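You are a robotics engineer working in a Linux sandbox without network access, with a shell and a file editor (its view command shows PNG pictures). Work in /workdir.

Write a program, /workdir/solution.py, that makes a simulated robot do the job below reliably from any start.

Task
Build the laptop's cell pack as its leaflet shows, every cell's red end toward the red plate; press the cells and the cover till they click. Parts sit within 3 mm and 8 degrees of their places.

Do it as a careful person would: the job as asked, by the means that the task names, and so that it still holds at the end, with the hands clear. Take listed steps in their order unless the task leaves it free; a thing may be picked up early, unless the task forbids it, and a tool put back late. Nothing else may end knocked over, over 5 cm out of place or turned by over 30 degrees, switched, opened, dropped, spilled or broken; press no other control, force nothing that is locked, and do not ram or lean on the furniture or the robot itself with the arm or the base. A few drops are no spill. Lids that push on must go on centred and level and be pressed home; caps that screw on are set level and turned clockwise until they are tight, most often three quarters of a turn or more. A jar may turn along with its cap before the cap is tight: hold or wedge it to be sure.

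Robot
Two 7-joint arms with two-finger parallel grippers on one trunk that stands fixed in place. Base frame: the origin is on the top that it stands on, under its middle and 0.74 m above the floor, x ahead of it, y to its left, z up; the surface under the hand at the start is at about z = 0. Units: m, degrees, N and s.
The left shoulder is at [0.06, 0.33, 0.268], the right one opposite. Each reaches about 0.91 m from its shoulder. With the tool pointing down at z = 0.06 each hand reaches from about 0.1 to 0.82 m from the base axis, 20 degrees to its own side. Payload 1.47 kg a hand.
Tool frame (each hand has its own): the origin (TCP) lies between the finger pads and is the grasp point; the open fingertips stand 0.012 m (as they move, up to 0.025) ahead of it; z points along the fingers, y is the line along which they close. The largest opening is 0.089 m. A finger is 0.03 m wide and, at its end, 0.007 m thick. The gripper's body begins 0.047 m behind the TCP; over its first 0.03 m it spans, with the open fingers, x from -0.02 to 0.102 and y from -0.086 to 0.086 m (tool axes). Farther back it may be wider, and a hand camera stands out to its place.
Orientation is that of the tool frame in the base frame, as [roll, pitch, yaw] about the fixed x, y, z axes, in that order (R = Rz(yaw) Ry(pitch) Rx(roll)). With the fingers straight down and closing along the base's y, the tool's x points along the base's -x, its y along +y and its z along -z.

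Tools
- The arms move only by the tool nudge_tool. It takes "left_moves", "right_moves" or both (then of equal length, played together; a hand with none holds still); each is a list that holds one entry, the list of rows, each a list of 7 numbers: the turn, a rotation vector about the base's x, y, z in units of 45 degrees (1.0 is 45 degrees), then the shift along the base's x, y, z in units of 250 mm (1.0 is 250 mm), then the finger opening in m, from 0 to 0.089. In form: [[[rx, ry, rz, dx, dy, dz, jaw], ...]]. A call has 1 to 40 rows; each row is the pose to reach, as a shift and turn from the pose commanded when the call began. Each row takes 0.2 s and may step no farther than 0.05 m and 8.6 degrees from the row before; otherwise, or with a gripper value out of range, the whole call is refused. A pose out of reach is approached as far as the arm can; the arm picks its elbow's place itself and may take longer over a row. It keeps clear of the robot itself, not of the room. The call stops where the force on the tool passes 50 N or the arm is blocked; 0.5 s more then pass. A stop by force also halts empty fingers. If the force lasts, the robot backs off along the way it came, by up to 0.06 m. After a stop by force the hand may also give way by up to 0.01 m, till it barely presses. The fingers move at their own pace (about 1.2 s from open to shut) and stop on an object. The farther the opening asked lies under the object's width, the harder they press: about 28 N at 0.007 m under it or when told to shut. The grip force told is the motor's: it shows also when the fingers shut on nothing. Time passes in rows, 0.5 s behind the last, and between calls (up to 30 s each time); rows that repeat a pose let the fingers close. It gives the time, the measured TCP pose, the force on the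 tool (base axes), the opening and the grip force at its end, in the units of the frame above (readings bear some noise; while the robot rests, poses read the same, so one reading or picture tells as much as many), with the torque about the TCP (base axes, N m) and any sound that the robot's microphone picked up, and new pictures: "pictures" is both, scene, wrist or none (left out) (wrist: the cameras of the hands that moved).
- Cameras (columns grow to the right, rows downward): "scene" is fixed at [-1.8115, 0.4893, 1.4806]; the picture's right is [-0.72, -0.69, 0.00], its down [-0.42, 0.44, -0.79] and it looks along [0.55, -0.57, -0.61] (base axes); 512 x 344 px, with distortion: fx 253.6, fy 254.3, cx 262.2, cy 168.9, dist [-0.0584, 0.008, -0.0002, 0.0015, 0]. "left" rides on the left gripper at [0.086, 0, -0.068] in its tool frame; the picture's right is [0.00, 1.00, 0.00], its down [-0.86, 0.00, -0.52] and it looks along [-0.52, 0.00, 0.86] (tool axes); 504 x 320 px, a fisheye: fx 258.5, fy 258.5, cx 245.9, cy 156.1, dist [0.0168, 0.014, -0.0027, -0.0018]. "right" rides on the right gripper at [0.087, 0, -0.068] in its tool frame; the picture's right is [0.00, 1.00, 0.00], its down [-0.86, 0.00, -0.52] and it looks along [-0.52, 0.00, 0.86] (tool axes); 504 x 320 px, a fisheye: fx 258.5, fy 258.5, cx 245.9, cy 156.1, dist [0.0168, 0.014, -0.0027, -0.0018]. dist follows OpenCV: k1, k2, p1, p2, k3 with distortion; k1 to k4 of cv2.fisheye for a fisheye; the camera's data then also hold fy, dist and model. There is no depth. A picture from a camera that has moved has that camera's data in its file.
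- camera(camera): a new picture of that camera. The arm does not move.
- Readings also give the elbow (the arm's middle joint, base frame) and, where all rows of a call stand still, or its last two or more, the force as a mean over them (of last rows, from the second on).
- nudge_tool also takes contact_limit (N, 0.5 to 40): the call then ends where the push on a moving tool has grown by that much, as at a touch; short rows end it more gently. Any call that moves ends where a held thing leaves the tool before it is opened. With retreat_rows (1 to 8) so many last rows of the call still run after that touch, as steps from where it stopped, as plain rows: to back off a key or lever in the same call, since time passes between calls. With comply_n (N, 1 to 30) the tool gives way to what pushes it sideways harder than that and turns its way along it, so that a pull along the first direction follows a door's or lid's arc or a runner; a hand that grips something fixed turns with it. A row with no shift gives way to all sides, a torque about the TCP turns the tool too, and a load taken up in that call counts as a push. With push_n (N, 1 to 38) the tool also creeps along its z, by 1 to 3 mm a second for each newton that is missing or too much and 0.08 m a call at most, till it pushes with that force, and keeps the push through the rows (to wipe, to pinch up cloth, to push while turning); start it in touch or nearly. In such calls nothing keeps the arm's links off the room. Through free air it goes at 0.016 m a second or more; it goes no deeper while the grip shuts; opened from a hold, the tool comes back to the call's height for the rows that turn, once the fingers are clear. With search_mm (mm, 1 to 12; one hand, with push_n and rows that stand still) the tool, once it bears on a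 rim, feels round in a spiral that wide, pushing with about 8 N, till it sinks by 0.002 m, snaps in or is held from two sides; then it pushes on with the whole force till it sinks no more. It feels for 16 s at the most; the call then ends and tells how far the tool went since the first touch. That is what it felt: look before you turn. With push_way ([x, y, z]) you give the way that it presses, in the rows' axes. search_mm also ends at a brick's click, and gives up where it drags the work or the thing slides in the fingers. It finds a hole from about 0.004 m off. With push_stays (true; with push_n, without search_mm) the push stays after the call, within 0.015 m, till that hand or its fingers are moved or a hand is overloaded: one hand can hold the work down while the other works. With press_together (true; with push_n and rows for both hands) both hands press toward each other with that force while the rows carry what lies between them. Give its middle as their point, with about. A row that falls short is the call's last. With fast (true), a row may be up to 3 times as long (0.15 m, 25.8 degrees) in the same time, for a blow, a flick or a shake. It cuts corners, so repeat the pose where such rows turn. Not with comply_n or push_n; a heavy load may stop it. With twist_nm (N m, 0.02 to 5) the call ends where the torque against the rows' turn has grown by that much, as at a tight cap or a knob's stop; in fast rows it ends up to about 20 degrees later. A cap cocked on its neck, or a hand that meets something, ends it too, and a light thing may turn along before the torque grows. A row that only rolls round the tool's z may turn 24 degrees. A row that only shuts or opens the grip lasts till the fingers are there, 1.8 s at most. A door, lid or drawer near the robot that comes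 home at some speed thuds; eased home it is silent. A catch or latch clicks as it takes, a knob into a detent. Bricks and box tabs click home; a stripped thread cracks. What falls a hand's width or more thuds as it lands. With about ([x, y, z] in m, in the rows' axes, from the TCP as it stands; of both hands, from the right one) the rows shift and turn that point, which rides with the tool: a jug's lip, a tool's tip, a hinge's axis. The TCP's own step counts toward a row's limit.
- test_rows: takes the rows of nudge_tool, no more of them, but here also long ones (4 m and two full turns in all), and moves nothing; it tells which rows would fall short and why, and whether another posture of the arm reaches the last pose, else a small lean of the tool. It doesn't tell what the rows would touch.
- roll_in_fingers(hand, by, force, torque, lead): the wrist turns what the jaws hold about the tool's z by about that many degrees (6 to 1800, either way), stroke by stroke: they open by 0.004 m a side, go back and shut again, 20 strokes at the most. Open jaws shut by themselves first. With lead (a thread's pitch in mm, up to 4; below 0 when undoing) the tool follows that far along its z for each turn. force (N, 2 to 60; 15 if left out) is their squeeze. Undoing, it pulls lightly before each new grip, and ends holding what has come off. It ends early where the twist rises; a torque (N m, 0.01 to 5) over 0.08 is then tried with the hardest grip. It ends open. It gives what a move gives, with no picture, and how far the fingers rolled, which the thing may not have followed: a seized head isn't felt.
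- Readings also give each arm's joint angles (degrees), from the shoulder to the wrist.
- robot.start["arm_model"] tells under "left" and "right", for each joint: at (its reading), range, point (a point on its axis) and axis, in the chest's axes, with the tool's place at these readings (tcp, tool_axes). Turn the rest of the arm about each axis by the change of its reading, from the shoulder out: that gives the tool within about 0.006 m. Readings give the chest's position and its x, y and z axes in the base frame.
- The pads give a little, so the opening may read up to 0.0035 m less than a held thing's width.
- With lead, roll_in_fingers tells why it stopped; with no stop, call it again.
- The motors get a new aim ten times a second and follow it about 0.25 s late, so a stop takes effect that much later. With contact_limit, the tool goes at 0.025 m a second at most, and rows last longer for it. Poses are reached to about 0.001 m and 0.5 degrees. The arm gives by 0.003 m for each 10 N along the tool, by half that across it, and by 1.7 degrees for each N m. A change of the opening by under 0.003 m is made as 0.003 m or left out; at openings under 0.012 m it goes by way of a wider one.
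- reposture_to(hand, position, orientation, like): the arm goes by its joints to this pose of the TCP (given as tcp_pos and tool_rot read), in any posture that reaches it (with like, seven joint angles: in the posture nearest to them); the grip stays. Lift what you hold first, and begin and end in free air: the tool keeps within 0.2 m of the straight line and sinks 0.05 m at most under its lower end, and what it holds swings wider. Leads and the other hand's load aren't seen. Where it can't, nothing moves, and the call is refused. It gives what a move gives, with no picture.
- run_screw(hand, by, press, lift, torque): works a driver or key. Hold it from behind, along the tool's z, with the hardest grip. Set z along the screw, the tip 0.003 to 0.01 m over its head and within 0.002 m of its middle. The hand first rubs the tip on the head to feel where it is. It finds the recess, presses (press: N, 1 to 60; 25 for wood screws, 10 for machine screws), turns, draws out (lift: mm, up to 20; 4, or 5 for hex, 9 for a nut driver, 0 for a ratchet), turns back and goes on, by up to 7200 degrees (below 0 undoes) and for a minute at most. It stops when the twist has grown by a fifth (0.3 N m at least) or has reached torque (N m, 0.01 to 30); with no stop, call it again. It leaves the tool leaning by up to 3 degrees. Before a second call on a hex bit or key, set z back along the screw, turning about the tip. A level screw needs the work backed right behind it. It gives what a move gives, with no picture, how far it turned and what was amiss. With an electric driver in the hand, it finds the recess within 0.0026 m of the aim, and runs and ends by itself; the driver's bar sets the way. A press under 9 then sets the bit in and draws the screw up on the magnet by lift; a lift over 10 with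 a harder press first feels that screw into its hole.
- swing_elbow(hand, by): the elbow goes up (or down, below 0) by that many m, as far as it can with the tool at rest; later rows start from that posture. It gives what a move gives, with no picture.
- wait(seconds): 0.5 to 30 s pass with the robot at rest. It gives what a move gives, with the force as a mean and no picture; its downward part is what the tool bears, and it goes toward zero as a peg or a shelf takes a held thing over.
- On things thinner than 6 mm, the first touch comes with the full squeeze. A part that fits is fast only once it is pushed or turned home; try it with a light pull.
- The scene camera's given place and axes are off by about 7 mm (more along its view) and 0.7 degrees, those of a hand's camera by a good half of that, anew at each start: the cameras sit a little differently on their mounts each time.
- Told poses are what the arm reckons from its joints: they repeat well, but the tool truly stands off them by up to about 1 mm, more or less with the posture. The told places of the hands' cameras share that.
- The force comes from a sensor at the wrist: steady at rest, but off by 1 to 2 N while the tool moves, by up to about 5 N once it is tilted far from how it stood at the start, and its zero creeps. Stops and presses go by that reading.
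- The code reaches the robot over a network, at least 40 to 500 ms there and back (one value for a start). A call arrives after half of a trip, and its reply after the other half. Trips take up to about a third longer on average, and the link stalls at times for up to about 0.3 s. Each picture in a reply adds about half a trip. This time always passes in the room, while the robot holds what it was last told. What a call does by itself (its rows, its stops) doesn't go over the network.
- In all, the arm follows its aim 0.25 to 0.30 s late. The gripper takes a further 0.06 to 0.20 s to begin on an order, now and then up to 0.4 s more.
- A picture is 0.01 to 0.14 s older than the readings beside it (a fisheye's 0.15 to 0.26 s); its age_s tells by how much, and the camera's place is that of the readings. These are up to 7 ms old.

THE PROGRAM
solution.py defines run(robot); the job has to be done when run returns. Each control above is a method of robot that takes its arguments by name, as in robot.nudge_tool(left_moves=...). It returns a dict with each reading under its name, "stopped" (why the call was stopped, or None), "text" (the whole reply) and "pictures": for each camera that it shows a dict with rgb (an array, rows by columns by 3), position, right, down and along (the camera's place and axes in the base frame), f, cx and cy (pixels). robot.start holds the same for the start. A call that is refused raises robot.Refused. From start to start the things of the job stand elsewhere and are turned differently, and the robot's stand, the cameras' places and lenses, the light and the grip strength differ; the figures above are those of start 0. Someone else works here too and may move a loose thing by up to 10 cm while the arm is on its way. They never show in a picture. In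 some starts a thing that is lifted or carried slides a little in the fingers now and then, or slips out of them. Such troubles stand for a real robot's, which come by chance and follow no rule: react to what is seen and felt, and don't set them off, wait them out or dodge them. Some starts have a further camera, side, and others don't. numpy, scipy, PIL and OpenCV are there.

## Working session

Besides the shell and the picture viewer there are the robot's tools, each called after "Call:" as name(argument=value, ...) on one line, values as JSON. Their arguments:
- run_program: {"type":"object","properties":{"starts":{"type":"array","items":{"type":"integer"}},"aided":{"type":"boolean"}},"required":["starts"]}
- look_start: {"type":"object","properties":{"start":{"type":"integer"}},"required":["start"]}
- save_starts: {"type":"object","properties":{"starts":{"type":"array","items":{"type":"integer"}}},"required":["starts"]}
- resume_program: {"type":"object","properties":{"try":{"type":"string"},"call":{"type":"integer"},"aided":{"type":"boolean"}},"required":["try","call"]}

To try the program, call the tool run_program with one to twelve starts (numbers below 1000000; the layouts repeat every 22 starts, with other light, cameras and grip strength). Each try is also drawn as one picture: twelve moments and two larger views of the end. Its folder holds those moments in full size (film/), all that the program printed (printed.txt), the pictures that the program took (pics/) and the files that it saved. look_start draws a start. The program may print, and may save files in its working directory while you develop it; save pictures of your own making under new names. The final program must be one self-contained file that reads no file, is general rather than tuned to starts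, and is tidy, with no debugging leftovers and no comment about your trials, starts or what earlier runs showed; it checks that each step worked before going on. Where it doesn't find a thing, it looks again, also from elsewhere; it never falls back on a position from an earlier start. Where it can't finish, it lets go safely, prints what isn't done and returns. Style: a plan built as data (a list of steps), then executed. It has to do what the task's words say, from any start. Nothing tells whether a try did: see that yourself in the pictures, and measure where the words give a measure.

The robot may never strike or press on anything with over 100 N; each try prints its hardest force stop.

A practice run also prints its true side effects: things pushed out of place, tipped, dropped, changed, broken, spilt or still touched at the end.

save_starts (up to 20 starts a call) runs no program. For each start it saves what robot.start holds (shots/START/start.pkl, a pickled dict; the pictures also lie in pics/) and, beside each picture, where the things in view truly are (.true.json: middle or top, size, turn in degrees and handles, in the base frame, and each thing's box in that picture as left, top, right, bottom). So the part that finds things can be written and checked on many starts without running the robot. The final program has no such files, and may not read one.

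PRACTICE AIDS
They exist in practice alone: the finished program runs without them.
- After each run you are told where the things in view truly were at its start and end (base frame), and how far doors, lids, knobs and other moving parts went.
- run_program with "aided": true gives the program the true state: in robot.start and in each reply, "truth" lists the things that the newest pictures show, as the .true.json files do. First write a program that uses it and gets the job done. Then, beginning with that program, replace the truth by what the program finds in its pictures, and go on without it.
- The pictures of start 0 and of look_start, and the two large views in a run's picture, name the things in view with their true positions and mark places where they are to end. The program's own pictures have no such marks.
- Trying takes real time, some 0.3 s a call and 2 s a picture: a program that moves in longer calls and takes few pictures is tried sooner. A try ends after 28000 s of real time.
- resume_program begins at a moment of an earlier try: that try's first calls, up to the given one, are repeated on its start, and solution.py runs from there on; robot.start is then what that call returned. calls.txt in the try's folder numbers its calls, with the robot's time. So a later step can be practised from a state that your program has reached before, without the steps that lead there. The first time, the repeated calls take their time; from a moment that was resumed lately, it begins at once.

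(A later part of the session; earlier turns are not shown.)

```bash
cd /workdir; wc -l src/*.py; cat tools/build.sh; cat src/i_job.py
```

```text
   114 src/a_geometry.py
   131 src/b_arms.py
   262 src/d_vision.py
   183 src/e_shapes.py
   130 src/f_finding.py
   368 src/g_motion.py
   460 src/h_bench.py
   670 src/i_job.py
  2318 total
#!/bin/bash
# build.sh [dev]: joins src/*.py into lib.py (for tools) and solution.py
cd /workdir
cat src/*.py > dev/lib.py
if [ "$1" = dev ]; then cat dev/lib.py dev/hook.py $2 > solution.py; elif [ "$1" = final ]; then cp dev/lib.py solution.py; fi
# ---------------------------------------------------------------- the job

@dataclass
class Handling:
    """How a kind of part is held and put in; in mm and degrees."""
    openings: tuple   # of the fingers as they come down, beyond its width
    release: float    # the opening beyond its width that lets it go
    bite: float       # how far the fingertips reach below its middle
    deepest: float    # how far a corner of theirs may reach below its middle
    offsets: tuple    # where along its length it may be held
    leans: tuple      # how the hand may lean along it and across it
    floor: float      # how far above the table the fingers stay as it is put in; it falls the rest of the way
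    play: float       # how far short of that it may stop and yet be in


LEANS = ((0, 0), (20, 0), (-20, 0))
CELL_LEANS = tuple(product((0, 20, -20, 40, -40), (0, 20, -20)))
FLAT_LEANS = tuple(product((0, 15, -15, 45, -45), (0, 8, -8, 16, -16, 30, -30)))
FLAT_OFFSETS = (0, 8, -8, 16, -16, 27, -27)
HANDLING = {**dict.fromkeys(PLATES.values(), Handling((15,), 10, -2.7, 0.3, (0,), LEANS, 12.3, 5)),
            **dict.fromkeys((BOARD, INVERTED_BOARD), Handling((18,), 11, -3.5, 0.3, (0,), LEANS, 12.3, 5)),
            **dict.fromkeys(LEANING.values(), Handling((18,), 10, -2, 0.3, (0,), LEANS, 0, 0)),
            **dict.fromkeys(LYING.values(), Handling((8, 4.5), 10, 4, 0, FLAT_OFFSETS, FLAT_LEANS, 0, 0)),
            CELL: Handling((17.6, 8.6), 4.6, 4, 7.5, (0, -10, 10, -20, 20), CELL_LEANS, 21.6, 0),
            COVER: Handling((18, 10), 10, 2.8, 8, (0, -15, 15), LEANS, 2, 2.5)}
SQUEEZE = 11 * MM
PINCH_PUSH = 18.0   # N; keeps the fingertips from riding up on a flat part
# Where a part is offered to its seat, one place after the other: along and across the part, in mm.
OFFERS = ((0, 0), (1, 0), (-1, 0), (0, 1), (0, -1), (2, 0), (-2, 0), (0, 2), (0, -2))
RISE = 0.07
LEEWAYS = (0.0, 5 * MM, 10 * MM)
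RIB_OPENING = 14 * MM
SEAT_PLAY = 2.5 * MM
PRESS_LIMIT = 46.0
TRIES = 30


@dataclass(eq=False)
class Step:
    """A part, its seat in the shell's frame, and whether it is pressed till it clicks."""
    name: str
    kind: Kind
    seat: np.ndarray
    clicks: bool = False

    @property
    def seatings(self):
        """Some parts fit either way round."""
        return [self.seat] + ([] if self.kind in (CELL, BOARD) else [self.seat @ HALF_TURN])


def seat(x, y, z, yaw=0):
    return pose(x * MM, y * MM, z * MM, yaw)


# The shell's x runs toward the red plate, its y toward the guard board; a cell's x runs toward its red end.
PLAN = [Step('red plate', PLATES['red'], seat(103.5, -2, 11.3, 90)),
        Step('black plate', PLATES['black'], seat(-103.5, -2, 11.3, 90)),
        Step('first white plate', PLATES['white'], seat(34.5, -2, 11.3, 90)),
        Step('second white plate', PLATES['white'], seat(-34.5, -2, 11.3, 90)),
        Step('guard board', BOARD, seat(0, 23.4, 11.5)),
        *(Step(f'cell {1 + k}', CELL, seat(x, y, 11.6), clicks=True)
          for k, (y, x) in enumerate(product((9.1, -13.1), (69, 0, -69)))),
        Step('cover', COVER, seat(0, 0, 15.5), clicks=True)]


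@dataclass
class Grasp:
    """A way to take a part: the tool's pose in the part's frame, and the fingers' opening."""
    part: Part
    tool: np.ndarray
    opening: float
    cost: float

    @property
    def hold(self):
        return gripped(inverse(self.tool))

    def visit(self, arm):
        """The arm's way to this grasp. It costs more, the more it is like those that have failed."""
        visit = arm.visit(self.part.place @ self.tool, RISE, self.opening)
        for failed_arm, tool in self.part.failures if visit else ():
            shift, turn = (np.linalg.norm(each) for each in difference(tool, self.tool))
            visit.cost += 0.5 + 6 * (arm is failed_arm) * ramp(turn + 10 * shift, 0.9, 0)
        return visit


def gripped(hold):
    """A part's pose in the tool's frame once the fingers have shut on it and squared it."""
    across = hold[:3, abs(hold[1, :3]).argmax()]
    across = across * np.sign(across[1])
    squared = small_move([0, 0, 0, *unit(np.cross(across, [0, 1, 0])) * np.degrees(np.arccos(min(across[1], 1)))]) @ hold
    squared[:3, 3] = hold[:3, 3] * [1, 0, 1]
    return squared


def squarely_held(hold):
    """Whether a lying part is held by its edges, near its middle and square to the fingers."""
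    return abs(hold[0, 0]) > 0.99 and hold[2, 2] < -0.99 and abs(hold[0, 3]) < 10 * MM


def release_gap(kind, hold):
    return (span(kind, hold) + HANDLING[kind].release) * MM


def resting(kind, hold):
    """How a held part is set down on the table. An inverted board is to topple onto its plain side."""
    if kind is INVERTED_BOARD:
        return pose(z=8.3 * MM, roll=-30)
    if kind.proper and span(kind, hold) == kind.size[2]:
        return pose(z=kind.proper.height) @ ON_SIDE
    return pose(z=kind.height)


def on_table(part):
    """Whether a thin part has fallen over and touches the table."""
    return part.kind in LYING.values() and carried(part.place, filling(part.kind))[:, 2].min() < 3 * MM


def standing(kind, place):
    """A part of this kind at a place, set upright."""
    return Part(kind.proper, levelled(place, kind.proper.height)) if kind.proper else Part(kind, place)


def finger_points(opening, tip):
    """Points on the ends of both fingers, in the tool's frame."""
    return np.vstack([box(range(-15, 16, 3), way * (opening / 2 + np.array([0, thick / 2, thick])), [tip / MM - back])
                      for way in (1, -1) for thick, back in ((7, 0), (7, 4), (7, 9), (12, 14))])


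def release_pose(kind, hold, place):
    """The tool's pose as it lets a part go into a seat at this place."""
    tool, handling = place @ inverse(hold), HANDLING[kind]
    fingers = finger_points(release_gap(kind, hold) / MM, fingertip(kind.size[1] * MM))
    return raised(tool, max(handling.floor * MM - carried(tool, fingers)[:, 2].min(), 0))


def touch_pose(place):
    """The pose at which the shut fingers, pointing down along this place's z, touch it with their lowest part."""
    tool = place @ DOWN
    points = carried(tool, finger_points(0, fingertip(0.0)))
    lowest = points[points[:, 2] < points[:, 2].min() + 0.5 * MM].mean(0)
    return pose(*(place[:3, 3] - lowest)) @ tool


class Job:
    def __init__(self, robot):
        self.body = Body(robot)
        self.bench = Bench(self.body)
        self.offered = None   # the part that has been let go over its seat, and its pose in the shell's frame

    @property
    def carrier(self):
        return next((arm for arm in self.body.arms if arm.held), None)

    # -- choosing

    def grasps(self, part):
        if part.kind in LYING.values():
            return sorted(self.flat_grasps(part), key=lambda grasp: grasp.cost)[:80]
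        return self.upright_grasps(part)

    def upright_grasps(self, part):
        handling = HANDLING[part.kind]
        others = [other for other in self.bench.parts if other not in (part, part.base)
                  and other.kind.paint != 'pink' and distance(other.place, part.place) < 0.2]
        tip, top = fingertip(part.kind.size[1] * MM), pose(z=part.kind.size[2] * MM / 2)
        upright = top @ pose(roll=-np.degrees(np.arcsin(part.place[2, 1]))) @ inverse(top)
        for flip, offset, lean, spare in product((0, 180), handling.offsets, handling.leans, handling.openings):
            opening = part.kind.size[1] + spare
            fingers = finger_points(opening, tip)
            tool = pose(offset * MM, 0, 0, flip, *lean) @ pose(z=tip - handling.bite * MM) @ DOWN
            sunk = max(-handling.deepest * MM - carried(tool, fingers)[:, 2].min(), 0)
            tool = upright @ tool @ pose(z=sunk / tool[2, 2])
            room = min((other.gaps(carried(part.place @ tool, fingers)).min() for other in others), default=1.0)
            cost = (0.5 * (spare < handling.openings[0]) + 8 * ramp(room, 4 * MM, -4 * MM) ** 2 + sunk / MM / 2
                    + abs(offset) / 12 + np.abs(lean).sum() / 10 + abs(offset * lean[0]) / 100)
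            yield Grasp(part, tool, opening * MM, cost)

    def flat_grasps(self, part):
        """Ways to take a lying part by its edges or its ends, the fingers coming down as far as the things let them."""
        handling, half, to_part = HANDLING[part.kind], np.array(part.kind.size) * MM / 2, inverse(part.place)
        for turn, offset, lean, spare in product((0, 90, 180, 270), handling.offsets, handling.leans, handling.openings):
            by_ends = turn % 180 > 0
            width = part.kind.size[0 if by_ends else 1]
            if width > 70:
                continue
            tip = fingertip(width * MM)
            frame = pose(*part.place[:3, 3], heading(part.place) + turn)
            tool = frame @ pose(offset * MM, 0, 0, 0, *lean) @ pose(z=tip) @ DOWN
            fingers = carried(tool, np.vstack([finger_points(width, tip), finger_points(width + spare, tip)]))
            clearance = (fingers[:, 2] - self.bench.heights(fingers, 1.5 * MM, part)).min()
            tips = carried(to_part @ tool, box(range(-15, 16, 2), (-width / 2, width / 2), [tip / MM])).reshape(-1, 2, 3)
            beside = abs(tips[..., int(by_ends)]) < half[int(by_ends)] - MM
            bites = np.sort(np.where(beside, half[2] - tips[..., 2], -1.0), 0)[-2:].mean(0)
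            drop = min(clearance, handling.bite * MM - bites.min())
            bite = bites.min() + drop * to_part[2, 2]
            if bite > 0.5 * MM:
                cost = (5 * ramp(bite, 1.8 * MM, 0.5 * MM) + 5 * ramp(beside.sum(0).min(), 6, 2) + by_ends
                        + 0.5 * (spare < handling.openings[0]) + abs(offset) / 8 + np.abs(lean).sum() / 10)
                yield Grasp(part, to_part @ raised(tool, -drop), (width + spare) * MM, cost)

    def shifts(self, part):
        """Shifts that give a fallen part more room, with their costs; the best first."""
        room, body, found = self.bench.room_about(part), carried(part.place, filling(part.kind)), []
        for angle, length in product(range(0, 360, 45), (0.02, 0.045, 0.075, 0.11, 0.15)):
            shift = length * pose(yaw=heading(part.place) + angle)[:3, 0]
            swept = (body + np.linspace(0, shift, 16)[:, None]).reshape(-1, 3)
            blocked = self.bench.heights(swept, 0.0, part) > swept[:, 2] + MM
            blocked |= (room(swept) < MM) & (self.bench.heights(swept, 0.012) == 0)
            found.append((40 * blocked.mean() + 8 * ramp(room(body + shift), 0.02, 0).mean() + 20 * length, shift))
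        return sorted(found, key=lambda each: each[0])

    def contacts(self, part, shift):
        """Poses from which the shut fingers can give a part a shift, with their costs: pressed on it if it lies on the
        table, else behind it."""
        fingers, track = finger_points(0, fingertip(0.0)), np.linspace(0, shift, 16)[:, None]
        body, way = carried(part.place, filling(part.kind)), unit(shift)
        if on_table(part):
            for along, aside, yaw in product((0, 0.25, -0.25), (0, 5, -5), range(0, 360, 90)):
                top = part.place @ pose(along * part.kind.size[0] * MM, aside * MM, part.kind.height)
                tool = touch_pose(levelled(top, top[2, 3]) @ pose(yaw=yaw))
                swept = carried(tool, fingers) + track
                if (self.bench.heights(swept, 1.5 * MM, part) < swept[..., 2]).all():
                    yield 4 * abs(along) + abs(aside) / 10 + (yaw % 180 > 0), tool
        elif abs(way @ part.place[:3, :2]).min() < 0.3:
            for yaw in (0, 180):
                tool = touch_pose(levelled(part.place, 0.0) @ pose(yaw=yaw))
                tool[:3, 3] += way * ((body @ way).min() - (carried(tool, fingers) @ way).max() - 5 * MM)
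                swept = carried(tool, fingers) + track
                floor = (self.bench.heights(swept, MM, part) - swept[..., 2]).max(1)
                if floor.max() < body[:, 2].max() - MM:
                    yield 0.0, raised(tool, floor.max() + 3 * MM * (floor[0] < floor.max()))

    def choose_shove(self, part):
        """The visits at both ends of the best way to shift a part, if possible to where it can be taken."""
        best, least, place = None, np.inf, part.place
        for cost, shift in self.shifts(part):
            ways = (([arm.visit(each, RISE, 0.0) for each in (tool, pose(*shift) @ tool)], cost + extra)
                    for extra, tool in sorted(self.contacts(part, shift), key=lambda each: each[0])
                    for arm in self.body.arms if cost + extra < least)
            visits, cost = next((way for way in ways if all(way[0])), (None, np.inf))
            if visits:
                part.place = pose(*shift) @ place
                cost += 0 if self.choose(None, [part], 8) else 5
                part.place = place
            if cost < least:
                best, least = visits, cost
        return best

    def visit_holding(self, arm, kind, hold, tool, start=None):
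        return arm.visit(tool, RISE, release_gap(kind, hold), kind.balls(hold), start)

    def way_in(self, step, arm, hold, start=None):
        """The visit that takes a held part to its seat, and its pose in the shell's frame."""
        if hold[2, 2] > -0.9:
            return None, None
        for seating in step.seatings:
            tool = release_pose(step.kind, hold, self.bench.shell.place @ seating)
            put = self.visit_holding(arm, step.kind, hold, tool, start)
            if put:
                put.cost += 0 if seating is step.seat else 8
                return put, seating
        return None, None

    def choose(self, step, parts, least=np.inf):
        """The best grasp that costs less than given, and its visits. For a step, the same hand puts the part in."""
        best = None
        grasps = sorted((grasp for part in parts for grasp in self.grasps(part)), key=lambda grasp: grasp.cost)
        for grasp, arm in product(grasps, self.body.arms):
            visits = [grasp.visit(arm) if grasp.cost < least - 0.5 else None]
            if step and visits[0] and grasp.cost + visits[0].cost < least:
                visits.append(self.way_in(step, arm, grasp.hold, visits[0].way[-1])[0])
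            if all(visits) and grasp.cost + sum(visit.cost for visit in visits) < least:
                best, least = (grasp, *visits), grasp.cost + sum(visit.cost for visit in visits)
        return best

    def resting_places(self, arm, part, hold):
        """Where a part may be laid down: where it came from and, unless that is a rack, on the bare table."""
< truncated lines 295-362 >
...n
        first, last = visits
        arm = first.arm
        arm.go_above(first, last)
        arm.grip(0.0)
        arm.move(raised(first.tool, 0.02))
        if arm.feel(raised(first.tool, -3 * MM), 2.0):
            arm.push((6 if on_table(part) else 2) * GIVE)
        start = arm.tool
        arm.feel(pose(*difference(first.tool, last.tool)[0]) @ arm.aim, 18.0, 4 * MM)
        part.place = pose(*difference(start, arm.tool)[0]) @ part.place
        arm.lift()

    def check_grip(self, arm):
        if not arm.holds:
            raise Trouble(f'the {arm.held.kind.name} has slipped out')

    def measure_hold(self, arm, view):
        """Sees whether the held part has slid in the fingers."""
        kind, place = arm.held.kind, arm.tool @ arm.hold
        bare = copy(view)
        bare.load = []
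        guesses = slid(place, (0, 7, -7, 14, -14)) + [place @ pose(pitch=pitch) for pitch in (8, -8, 16, -16)]
        guesses += slid(place @ HALF_TURN, (0, 10, -10)) if kind is CELL else []
        unmoved = fit_thing(kind, kind.shape, [bare], [place], (0.25, 0.5, 0.25, 0, 0.25, 0.5), (2, 2))
        found = fit_thing(kind, kind.shape, [bare], guesses, (3, 1, 1, 0, 2, 1), (6, 3, 2, 2))
        if found.match > max(unmoved.match + 0.17, 0.6) or found.match > 0.95 and distance(found.place, place) > 2.5 * MM:
            arm.hold = gripped(inverse(arm.tool) @ found.place)

    def sight_shell(self, views, covers=()):
        shell = self.bench.shell
        if not self.bench.track(shell, views, covers):
            self.bench.recover(shell)
            raise Trouble('the shell is not where it was')

    def line_up(self, arm, visit, seating):
        """Looks at the held part and the shell from close above; gives the tool's pose that puts the part in."""
        kind, shell = arm.held.kind, self.bench.shell
        view = arm.look()
        for _ in range(3):
            self.check_grip(arm)
            if kind in (CELL, COVER):
                self.measure_hold(arm, view)
            before = shell.place
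            if kind is not COVER:
                self.sight_shell([view])
            tool = release_pose(kind, arm.hold, shell.place @ seating)
            shift, turn = difference(visit.tool, tool)
            if np.linalg.norm(shift) > 0.015 or np.linalg.norm(turn) > 0.25:
                raise Trouble(f'the shell or the {kind.name} has moved')
            if arm.tool[2, 3] < tool[2, 3] + 0.04 and distance(before, shell.place) < 2 * MM:
                break
            view = arm.look(raised(tool, 0.035))
        return tool

    def lower(self, arm, tool):
        """Lowers the held part into its seat; tells whether it went in."""
        handling = HANDLING[arm.held.kind]
        if not handling.play:
            return not arm.feel(tool, 2.0)
        arm.feel(raised(tool, -2 * MM))
        if arm.held.kind is COVER and handling.play < (arm.tool[2, 3] - tool[2, 3]) / MM < 9:
            arm.wiggle()
        return arm.tool[2, 3] - tool[2, 3] < handling.play * MM

    def insert(self, arm, visit, seating):
        """Carries the held part to its seat and lets it go there."""
        kind = arm.held.kind
        if kind is COVER:
            views = [self.bench.look_from(arm, raised(visit.hover, 0.01) @ pose(y=way * 0.11)) for way in (1, -1)]
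            if any(views):
                self.sight_shell(list(filter(None, views)))
        arm.go_above(visit)
        for along, across in OFFERS:
            tool = self.line_up(arm, visit, seating)
            place = tool @ arm.hold @ pose(along * MM, across * MM)
            tool = place @ inverse(arm.hold)
            arm.move(raised(tool, (23 + kind.size[2] / 2) * MM - place[2, 3]), 0.015, 2)
            went_in = self.lower(arm, tool)
            self.check_grip(arm)
            if went_in:
                self.offered = arm.held, seating
                self.let_go(arm)
                return arm.move(raised(arm.aim, 0.015), 5 * MM)
            arm.move(raised(arm.aim, tool[2, 3] + 0.035 - arm.aim[2, 3]), 0.015)
        arm.barred.append(visit.tool)
        raise Trouble(f'the {kind.name} does not go in')

    def let_go(self, arm):
        part = arm.held
        part.base = None
        part.place, arm.held = arm.tool @ arm.hold, None
        arm.grip(release_gap(part.kind, arm.hold))

    def lay_down(self, arm, step=None):
        part = arm.held
        visit = self.stopover(step, arm, part, arm.hold) or self.stopover(None, arm, part, arm.hold)
        if not visit:
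            raise Trouble(f'there is no place to put the {part.kind.name} down')
        arm.go_above(visit)
        arm.move(raised(visit.tool, 0.025))
        arm.feel(raised(visit.tool, -2 * MM), stride=3 * MM)
        self.check_grip(arm)
        self.let_go(arm)
        arm.move(raised(arm.aim, 0.02), 5 * MM)
        arm.move(visit.hover)
        if part.kind.thin:
            self.bench.recover(part)

    def upend(self, arm):
        """Turns the hand up, so that a part held by its edges tips over onto the lower finger; holds it by its faces."""
        kind, side = arm.held.kind, shoulder(arm.side)[1]
        tools = [pose(x, side * share, z, yaw, 65) @ pose(yaw=roll) for x, share, z, yaw, roll
                 in product((0.3, 0.45), (0.3, 1), (0.3, 0.42, 0.55), range(-90, 91, 30), (90, -90))]
        visits = [arm.visit(tool, 0.0, 0.03, arm.load) for tool in tools
                  if kind.proper is not BOARD or (tool @ arm.hold)[2, 1] > 0]
        if not any(visits):
            raise Trouble(f'the {arm.side} hand cannot turn the {kind.name} up')
        arm.go_above(min(filter(None, visits), key=lambda visit: visit.cost + 4 * visit.tool[2, 3]))
        for spare in (6, 9):
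            self.check_grip(arm)
            arm.grip((kind.size[1] + spare) * MM)
            arm.grip(0.0)
            if not arm.holds:
                break
        else:
            raise Trouble(f'the {kind.name} does not tip over')
        along, up = arm.hold[:3, 0] * np.sign((arm.tool @ arm.hold)[2, 1]), np.array([0.0, 0.0, -1.0])
        along = np.array([np.sign(along[0]), 0, 0])
        arm.hold = pose(arm.hold[0, 3], 0, fingertip(0.0) - kind.proper.height)
        arm.hold[:3, :3] = np.column_stack([along, up, np.cross(along, up)])
        self.check_grip(arm)

    def reach_over(self, choices, gap):
        """Brings a hand above the easiest of some poses in the shell's frame, each given with a cost.
        Gives the arm and that pose."""
        shell, best, least = self.bench.shell, None, np.inf
        for (cost, local), arm in product(choices, self.body.arms):
            if not cost and in_line(arm.tool, shell.place @ local, 0.03) and arm.tool[2, 3] < 0.15:
                return arm, local
        for arm in self.body.arms:
            arm.lift()
        for (cost, local), arm in product(sorted(choices, key=lambda choice: choice[0]), self.body.arms):
            visit = arm.visit(shell.place @ local, RISE, gap) if cost < least else None
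            if visit and cost + visit.cost < least:
                best, least = (visit, local), cost + visit.cost
        if not best:
            raise Trouble('no hand gets above the shell')
        best[0].arm.go_above(best[0])
        return best[0].arm, best[1]

    def hover_over(self, arm, local, lying=None):
        """Sees the shell again from close above a pose in its frame, with a part that lies loose in it.
        Gives that pose."""
        shell = self.bench.shell
        planned = shell.place @ local
        view = arm.look(raised(planned, 0.03))
        if lying and lying[0].kind is COVER:
            found = fit_thing(COVER, COVER.shape, [view], slid(shell.place @ lying[1]), (10, 10, 3, 0, 2, 10))
            if found.match > 0.6 and abs(found.place[2, 3] - lying[1][2, 3]) < 3 * MM:
                shell.place = levelled(found.place @ inverse(lying[1]), 0.0)
        else:
            self.sight_shell([view], [(lying[0].kind.shape, shell.place @ lying[1])] if lying else [])
        if not in_line(shell.place @ local, planned):
            raise Trouble('the shell has moved')
        return shell.place @ local

    def draw_out(self, target):
        """Draws the empty shell over the table by its middle rib."""
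        shell = self.bench.shell
        choices = [(1, touch_pose(seat(x, -2, 5, yaw))) for x in (0, 69, -69) for yaw in (0, 180)]
        arm, local = self.reach_over(choices, RIB_OPENING)
        arm.grip(RIB_OPENING)
        tool = self.hover_over(arm, local)
        arm.move(raised(tool, 0.012))
        if arm.feel(tool, 4.0):
            raise Trouble('the fingers do not get down beside the rib')
        arm.grip(0.0)
        try:
            arm.feel(target @ local, 8.0, 3 * MM)
        finally:
            shell.place = levelled(arm.tool @ inverse(local), 0.0)
            arm.grip(RIB_OPENING)
            arm.lift()
        self.sight_shell([arm.look()])

    def press_home(self, step, part, seating):
        """Feels that a part lies down in its seat, and presses it there if it is to click."""
        top = raised(seating, part.kind.size[2] * MM / 2)
        arm, local = self.reach_over([(np.abs(lean).sum() / 15, touch_pose(top @ pose(0, 0, 0, yaw, *lean)))
                                      for yaw in (0, 180) for lean in HANDLING[part.kind].leans], 0.0)
        tool = self.hover_over(arm, local, (part, seating))
        arm.move(raised(tool, 0.025))
        arm.grip(0.0)
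        idle = arm.reading('force')[2]
        touched = arm.feel(raised(tool, -4 * MM), stride=2 * MM)
        if touched and part.kind is COVER and arm.tool[2, 3] > tool[2, 3] + SEAT_PLAY:
            arm.wiggle()
        seated = touched and abs(arm.tool[2, 3] - tool[2, 3]) < SEAT_PLAY
        for _ in range(10 * (seated and step.clicks)):
            if self.body.clicks or arm.push(1.8 * MM) - idle > PRESS_LIMIT:
                break
        arm.move(raised(arm.tool, 0.01), 5 * MM)
        arm.lift()
        if not seated:
            self.offered = None
            self.bench.recover(part)
            raise Trouble(f'the {part.kind.name} does not lie in its seat')
        if step.clicks and not self.body.clicks:
            raise Trouble('there was no click')

    # -- the steps

    def prepare(self):
        """Finds the things, and draws the shell a little away from a column that would hinder the hands."""
        self.bench.survey()
        target = self.bench.roomy_place()
        for _ in range(3):
            if not 0.012 < distance(self.bench.shell.place, target) < 0.045:
                return
            try:
                self.draw_out(target)
            except Trouble as trouble:
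                print(f'shell: {trouble}')

    def fetch(self, step):
        """Takes a part for a step. One that has strayed comes first, and is shoved on if it cannot be taken."""
        parts = self.bench.find(step.kind)
        strays = [part for part in parts if self.bench.lies_on_shell(part.place) or step.kind.thin and not part.base]
        parts = strays[:1] or parts
        fallen, movable = parts[0].kind is not step.kind, strays and step.kind.thin
        for self.body.leeway in LEEWAYS if not movable or len(parts[0].failures) < 3 else ():
            way = not fallen and self.choose(step, parts)
            if way:
                return self.take(*way)
            way = self.choose(None, parts)
            if way and self.stopover(None if fallen else step, way[1].arm, way[0].part, way[0].hold):
                return self.take(*way)
        if movable:
            parts[0].failures.clear()
            self.shove(parts[0])
        self.bench.recover(parts[0])
        raise Trouble(f'the {step.kind.name} could not be taken where it was')

    def advance(self, step):
        """Takes a step further from where it stands; tells whether it is done."""
        if not self.offered:
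            if not self.carrier:
                self.fetch(step)
            arm = self.carrier
            if arm.held.kind in LYING.values() and squarely_held(arm.hold):
                self.upend(arm)
            put, seating = self.way_in(step, arm, arm.hold) if arm.held.kind is step.kind else (None, None)
            if not put:
                self.lay_down(arm, step)
                return False
            self.insert(arm, put, seating)
        self.press_home(step, *self.offered)
        self.bench.seat(*self.offered)
        return True

    def back_off(self, step):
        """Gets the hands up after some trouble, and goes after what has slipped out of them."""
        for arm in self.body.arms:
            if arm.held:
                arm.grip(arm.jaw)
            lost = arm.held if arm.held and not arm.holds else None
            if lost:
                self.let_go(arm)
            arm.lift()
            if lost:
                self.go_after(step, lost)

    def go_after(self, step, lost):
        """Looks for a part that has slipped out. If it may have fallen into its seat, that is left to be felt."""
        found = lost.kind.thin and self.bench.recover(lost)
        part, within = (found, 3 * MM) if found else (lost, 0.012)
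        self.offered = next(((part, seating) for seating in step.seatings if part.kind is step.kind
                             and in_line(part.place, self.bench.shell.place @ seating, within)), None)
        if not self.offered and not lost.kind.thin:
            self.bench.recover(lost)

    def carry_out(self, step):
        """Tries a step again and again; tells whether it is done."""
        tries, troubled = TRIES, False
        self.offered, self.body.clicks, self.body.leeway = None, 0, 0.0
        for arm in self.body.arms:
            arm.shunned, arm.barred = [], []
        while tries > 0:
            try:
                if troubled:
                    self.back_off(step)
                if self.advance(step):
                    return True
                tries -= 1
            except Trouble as trouble:
                print(f'{step.name}: {trouble}')
                tries, troubled = tries - trouble.weight, True
        return False

    def withdraw(self):
        """Lays down what is still held, and takes the hands away from the pack."""
        for arm in self.body.arms:
            arm.shunned, arm.barred = [], []
            with suppress(Trouble):
                arm.lift()
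                if arm.held:
                    self.lay_down(arm)
        for arm in self.body.arms if self.bench.shell else ():
            with suppress(Trouble):
                arm.park((self.bench.shell.place[None, :3, 3], np.array([0.12])))


def run(robot):
    job, steps = Job(robot), list(PLAN)
    try:
        job.prepare()
        while steps and job.carry_out(steps[0]):
            steps.pop(0)
    except Trouble as trouble:
        print(trouble)
    finally:
        job.withdraw()
        print('Not done: ' + ', '.join(step.name for step in steps) if steps else 'The pack is built.')
```

```bash
cd /workdir; sed -n 290,368p src/i_job.py; cat src/a_geometry.py src/b_arms.py
```

```text
    def stopover(self, step, arm, part, hold):
        """A visit that lays a part down. For a step, a hand can take the part from there to its seat."""
        for place in self.resting_places(arm, part, hold):
            put = self.visit_holding(arm, part.kind, hold, place @ inverse(hold))
            if put and (not step or put.cost < 5 and self.choose(step, [standing(part.kind, place)], 10)):
                return put
        return None

    # -- handling

    def home_in(self, arm, grasp, visit):
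        """Looks at a part from ever closer; gives the tool's pose for the grasp."""
        part, views = grasp.part, [arm.look()]
        while True:
            before = part.place
            for each in filter(None, (part.base, part)):
                if not self.bench.track(each, views[-2:]) and not self.bench.track(each, views[-1:]):
                    self.bench.recover(each)
                    raise Trouble(f'the {each.kind.name} is not where it was')
            tool = part.place @ grasp.tool
            shift, turn = difference(visit.tool, tool)
            if np.linalg.norm(shift) > 0.012 or np.linalg.norm(turn) > 0.25:
                part.failures.clear()
                raise Trouble(f'the {part.kind.name} has moved')
            if len(views) > 2 or len(views) > 1 and distance(before, part.place) < 2 * MM:
                return tool
            views.append(arm.look(raised(tool, 0.032)))

    def take(self, grasp, visit, *later):
        arm, part = visit.arm, grasp.part
        part.failures.append((arm, grasp.tool))
        arm.go_above(visit, *later)
        arm.grip(grasp.opening)
        tool = self.home_in(arm, grasp, visit)
        arm.move(raised(tool, 0.02))
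        flat = part.kind in LYING.values()
        touched = arm.feel(raised(tool, -2 * MM), 2.0) if flat else arm.feel(tool, 4.0, 3 * MM)
        if arm.tool[2, 3] > tool[2, 3] + 2.5 * MM:
            raise Trouble(f'the fingers do not get down beside the {part.kind.name}')
        if flat and touched:
            arm.push(PINCH_PUSH * GIVE)
        arm.grip(max(span(part.kind, grasp.hold) * MM - SQUEEZE, 0))
        if not arm.grips(part.kind, grasp.hold):
            arm.grip(grasp.opening)
            if part.kind.thin and not part.base:
                arm.lift()
                self.bench.recover(part)
            raise Trouble(f'the {part.kind.name} is not between the fingers')
        arm.held, arm.hold = part, gripped(inverse(arm.tool) @ part.place)
        part.failures.clear()
        arm.move(raised(arm.tool, 0.015), 5 * MM)
        arm.move(raised(tool, RISE))

    def shove(self, part):
        """Moves a fallen part with the shut fingers to where they have more room beside it."""
        visits = self.choose_shove(part)
        if not visits:
            return
        first, last = visits
        arm = first.arm
        arm.go_above(first, last)
        arm.grip(0.0)
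        arm.move(raised(first.tool, 0.02))
        if arm.feel(raised(first.tool, -3 * MM), 2.0):
            arm.push((6 if on_table(part) else 2) * GIVE)
        start = arm.tool
        arm.feel(pose(*difference(first.tool, last.tool)[0]) @ arm.aim, 18.0, 4 * MM)
        part.place = pose(*difference(start, arm.tool)[0]) @ part.place
        arm.lift()

    def check_grip(self, arm):
        if not arm.holds:
            raise Trouble(f'the {arm.held.kind.name} has slipped out')

    def measure_hold(self, arm, view):
        """Sees whether the held part has slid in the fingers."""
        kind, place = arm.held.kind, arm.tool @ arm.hold
        bare = copy(view)
        bare.load = []
"""Builds the laptop's cell pack: contact plates, guard board, six cells, cover.

Poses are 4 x 4 matrices in the base frame; lengths are in m, angles in degrees, joint angles in radians.
"""
from contextlib import suppress
from copy import copy
from dataclasses import dataclass, field, replace
from functools import cached_property
from itertools import product

import cv2
import numpy as np
from scipy.sparse.csgraph import dijkstra
from scipy.spatial import ConvexHull
from scipy.spatial.transform import Rotation

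MM = 1e-3


class Trouble(Exception):
    """A step did not go as it should; it may be tried again. The weight is how many of its tries that uses up."""

    def __init__(self, message, weight=1):
        super().__init__(message)
        self.weight = weight


# ---------------------------------------------------------------- geometry

def pose(x=0.0, y=0.0, z=0.0, yaw=0.0, pitch=0.0, roll=0.0):
    matrix = np.eye(4)
    matrix[:3, :3] = turn_z(np.radians(yaw)) @ turn_y(np.radians(pitch)) @ turn_x(np.radians(roll))
    matrix[:3, 3] = x, y, z
    return matrix


def turn_about(axis, angle):
    """Rotation matrices about the x, y or z axis (0, 1, 2) for any array of angles in radians."""
    i, j = (axis + 1) % 3, (axis + 2) % 3
    matrix = np.zeros(np.shape(angle) + (3, 3))
    matrix[..., axis, axis] = 1.0
    matrix[..., i, i] = matrix[..., j, j] = np.cos(angle)
    matrix[..., j, i] = np.sin(angle)
    matrix[..., i, j] = -matrix[..., j, i]
    return matrix


def turn_x(angle):
    return turn_about(0, angle)


def turn_y(angle):
    return turn_about(1, angle)


def turn_z(angle):
    return turn_about(2, angle)


def small_move(step):
    """The pose for three shifts in mm and a rotation vector in degrees."""
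    matrix = np.eye(4)
    matrix[:3, :3] = cv2.Rodrigues(np.radians(np.asarray(step[3:], float)))[0]
    matrix[:3, 3] = np.asarray(step[:3]) * MM
    return matrix


def inverse(matrix):
    return np.linalg.inv(matrix)


def carried(matrix, points):
    return points @ matrix[:3, :3].T + matrix[:3, 3]


def raised(matrix, height):
    return pose(z=height) @ matrix


def heading(matrix):
    return np.degrees(np.arctan2(matrix[1, 0], matrix[0, 0]))


def difference(start, end):
    """The shift and the rotation vector (radians), in base axes, that lead from one pose to another."""
    return end[:3, 3] - start[:3, 3], Rotation.from_matrix(end[:3, :3] @ start[:3, :3].T).as_rotvec()


def distance(first, second):
    return np.linalg.norm(first[:3, 3] - second[:3, 3])


def in_line(first, second, within=0.012):
    """Whether two poses are turned alike, and one is about above the other."""
    shift, turn = difference(first, second)
    return np.linalg.norm(shift[:2]) < within and np.linalg.norm(turn) < 0.15


def unit(vectors):
    return vectors / np.maximum(np.linalg.norm(vectors, axis=-1, keepdims=True), 1e-12)


def box(xs, ys, zs):
    """The corners of a box whose bounds are given in mm."""
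    return np.array(list(product(xs, ys, zs)), float) * MM


def lattice(xs, ys):
    """Points on the table's plane, in rows and columns."""
    return np.stack(np.meshgrid(xs, ys, 0.0, indexing='ij'), -1)[:, :, 0]


DOWN, HALF_TURN, ON_SIDE = pose(pitch=180), pose(yaw=180), pose(roll=90)


# ---------------------------------------------------------------- the arms' model

SIDES = {'left': 1.0, 'right': -1.0}
UPPER_ARM = np.array([0.0525, 0.0, 0.293])
FOREARM = np.array([-0.0775, 0.0, 0.3425])
HAND = np.array([-0.076, 0.0, 0.2468])
FLANGE = np.diag([-1.0, -1.0, 1.0])
LIMITS = np.radians([[-175, 175], [-116, 118], [-175, 175], [-3, 181], [-175, 175], [-95, 178], [-175, 175]])
FULL_GAP = 0.089

# Balls that cover the right arm, mirrored for the left: link (0 to 4, 5 is the tool), middle, radius.
ARM_BALLS = np.array([
    (0, 0, 0.075, 0, 0.06), (0, 0, 0.075, 0.06, 0.055), (0, 0, 0.035, 0.12, 0.058), (0, 0, 0, 0.17, 0.05),
    (1, 0, 0, 0.22, 0.05), (1, 0.02, -0.005, 0.27, 0.055), (1, 0.0525, 0, 0.3, 0.056),
    (2, 0, -0.075, -0.005, 0.06), (2, -0.045, -0.07, 0.045, 0.058), (2, -0.07, -0.035, 0.1, 0.055),
    (2, -0.0775, 0, 0.15, 0.046), (2, -0.0775, 0, 0.2, 0.044),
    (3, 0, -0.02, -0.095, 0.048), (3, 0, -0.05, -0.05, 0.04), (3, 0, -0.055, 0, 0.044),
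    (4, 0, 0, 0, 0.052), (4, -0.04, 0, 0, 0.05), (4, -0.076, 0, -0.015, 0.046), (4, -0.076, 0, 0.045, 0.044),
    (5, 0, 0, -0.145, 0.042), (5, 0, 0.015, -0.11, 0.038), (5, 0, -0.015, -0.11, 0.038),
    (5, 0, 0.018, -0.075, 0.035), (5, 0, -0.018, -0.075, 0.035),
    (5, 0.088, 0, -0.082, 0.028), (5, 0.058, 0, -0.115, 0.026), (5, -0.04, 0, -0.1, 0.024)])
SHOULDER_BALLS, FIRST_FOREARM_BALL, FIRST_WRIST_BALL = 4, 7, 12


def shoulder(side):
    return np.array([0.06, 0.33 * SIDES[side], 0.268])


def joint_signs(side):
    return np.where(np.arange(7) % 2, 1.0, -SIDES[side])


def fingertip(gap):
    """How far the fingertips stand ahead of the TCP."""
    return np.interp(gap, [0.02, 0.04, 0.06, 0.075, FULL_GAP], [0.0245, 0.0236, 0.0205, 0.0175, 0.0135])


def links(side, joints):
    """Origins and axes of the five outer links and of the tool, for any array of postures."""
    q = np.moveaxis(joints * joint_signs(side), -1, 0)
    axes = [turn_z(q[0]) @ turn_y(q[1])]
    for k in range(2, 7):
        axes.append(axes[-1] @ (turn_y(q[k]) if k % 2 else turn_z(q[k])))
    axes[5] = axes[5] @ FLANGE
    elbow = shoulder(side) + axes[1] @ UPPER_ARM
    wrist = elbow + axes[2] @ FOREARM
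    root = np.broadcast_to(shoulder(side), elbow.shape)
    return np.stack([root, root, elbow, wrist, wrist, wrist + axes[4] @ HAND], -2), np.stack(axes, -3)


def tool_pose(side, joints):
    origins, axes = links(side, joints)
    matrix = np.eye(4)
    matrix[:3, :3], matrix[:3, 3] = axes[5], origins[5]
    return matrix


def jacobian(side, joints):
    """The tool's motion for each joint's; its turns are weighted as at a lever of 0.25 m."""
    origins, axes = links(side, joints)
    upright = np.broadcast_to([0.0, 0.0, 1.0], origins[..., 0, :].shape)
    turns = np.stack([upright] + [axes[..., k, :, 1 + k % 2] for k in range(6)], -2) * joint_signs(side)[:, None]
    levers = origins[..., 5:, :] - origins[..., [0, 0, 1, 2, 3, 4, 5], :]
    return np.swapaxes(np.concatenate([np.cross(turns, levers), 0.25 * turns], -1), -1, -2)


def postures(side, tool):
    """All postures that put the tool at this pose, in small steps of the last joint."""
    q7 = np.radians(np.arange(-174.0, 174.1, 2.0))
    wrist_axes = tool[:3, :3] @ FLANGE @ turn_z(-q7)
    reach = tool[:3, 3] - wrist_axes @ HAND - shoulder(side)
    upper, fore = np.linalg.norm(UPPER_ARM), np.linalg.norm(FOREARM)
    found = []
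    with np.errstate(invalid='ignore', divide='ignore'):
        bend = np.arccos(((reach ** 2).sum(1) - upper ** 2 - fore ** 2) / (2 * upper * fore))
        q4 = np.arctan2(UPPER_ARM[0], UPPER_ARM[2]) - np.arctan2(FOREARM[0], FOREARM[2]) + bend
        in_forearm = turn_y(-q4) @ UPPER_ARM + FOREARM
        in_wrist = np.einsum('nij,ni->nj', wrist_axes, reach)
        spread = np.arccos(in_forearm[:, 2] / np.hypot(in_wrist[:, 0], in_wrist[:, 2]))
        for wrist_way, lean in product((1, -1), (1, -1)):
            q6 = (np.arctan2(-in_wrist[:, 0], in_wrist[:, 2]) + wrist_way * spread + np.pi) % (2 * np.pi) - np.pi
            between = np.einsum('nij,nj->ni', turn_y(q6), in_wrist) / in_forearm[:, :1]
            q5 = np.arctan2(-between[:, 1], between[:, 0])
            axes = wrist_axes @ turn_y(-q6) @ turn_z(-q5) @ turn_y(-q4)
            q1 = np.arctan2(lean * axes[:, 1, 2], lean * axes[:, 0, 2])
            q3 = np.arctan2(lean * axes[:, 2, 1], -lean * axes[:, 2, 0])
            found.append(np.stack([q1, lean * np.arccos(axes[:, 2, 2]), q3, q4, q5, q6, q7], 1))
        joints = np.vstack(found) * joint_signs(side)
        return joints[limit_margin(joints) > 0]


def limit_margin(joints):
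    return np.degrees(np.minimum(joints - LIMITS[:, 0], LIMITS[:, 1] - joints).min(-1))


def follow(side, joints, shift):
    """The postures that these pass through when the tool is shifted in a straight line with the least motion."""
    count = int(np.ceil(np.linalg.norm(shift) / 0.015)) or 1
    step = np.r_[shift, 0, 0, 0] / count
    way = [joints]
    for _ in range(count):
        halfway = way[-1] + 0.5 * np.linalg.pinv(jacobian(side, way[-1])) @ step
        way.append(way[-1] + np.linalg.pinv(jacobian(side, halfway)) @ step)
    return np.stack(way, -2)


def arm_balls(side, joints, gap=FULL_GAP, load=()):
    """Middles and radii of the balls that cover an arm, its fingers and its load (balls in the tool's frame)."""
    tip, knuckle = fingertip(gap), 0.033 + 0.39 * gap
    extra = [ball for way in (1, -1) for ball in ((0, way * knuckle, tip - 0.072, 0.028),
                                                  (0, way * (gap / 2 + 0.008), tip - 0.042, 0.018),
                                                  (0, way * gap / 2, tip - 0.016, 0.016))]
    table = np.vstack([ARM_BALLS, np.insert(np.array(extra + list(load)), 0, 5, axis=1)])
    link = table[:, 0].astype(int)
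    table[link < 5, 2] *= -SIDES[side]
    origins, axes = links(side, joints)
    return origins[..., link, :] + np.einsum('...bij,bj->...bi', axes[..., link, :, :], table[:, 1:4]), table[:, 4]


def ball_gaps(first, first_radii, second, second_radii):
    """For each of the first balls, the gap to the nearest of the second."""
    apart = np.linalg.norm(first[..., :, None, :] - second[..., None, :, :], axis=-1)
    return (apart - second_radii).min(-1) - first_radii


def post_gaps(middles, radii, post):
    x, y, top, radius = post
    beside, above = np.hypot(middles[..., 0] - x, middles[..., 1] - y) - radius, middles[..., 2] - top
    return np.where(above > 0, np.hypot(np.maximum(beside, 0), above), beside) - radii
```

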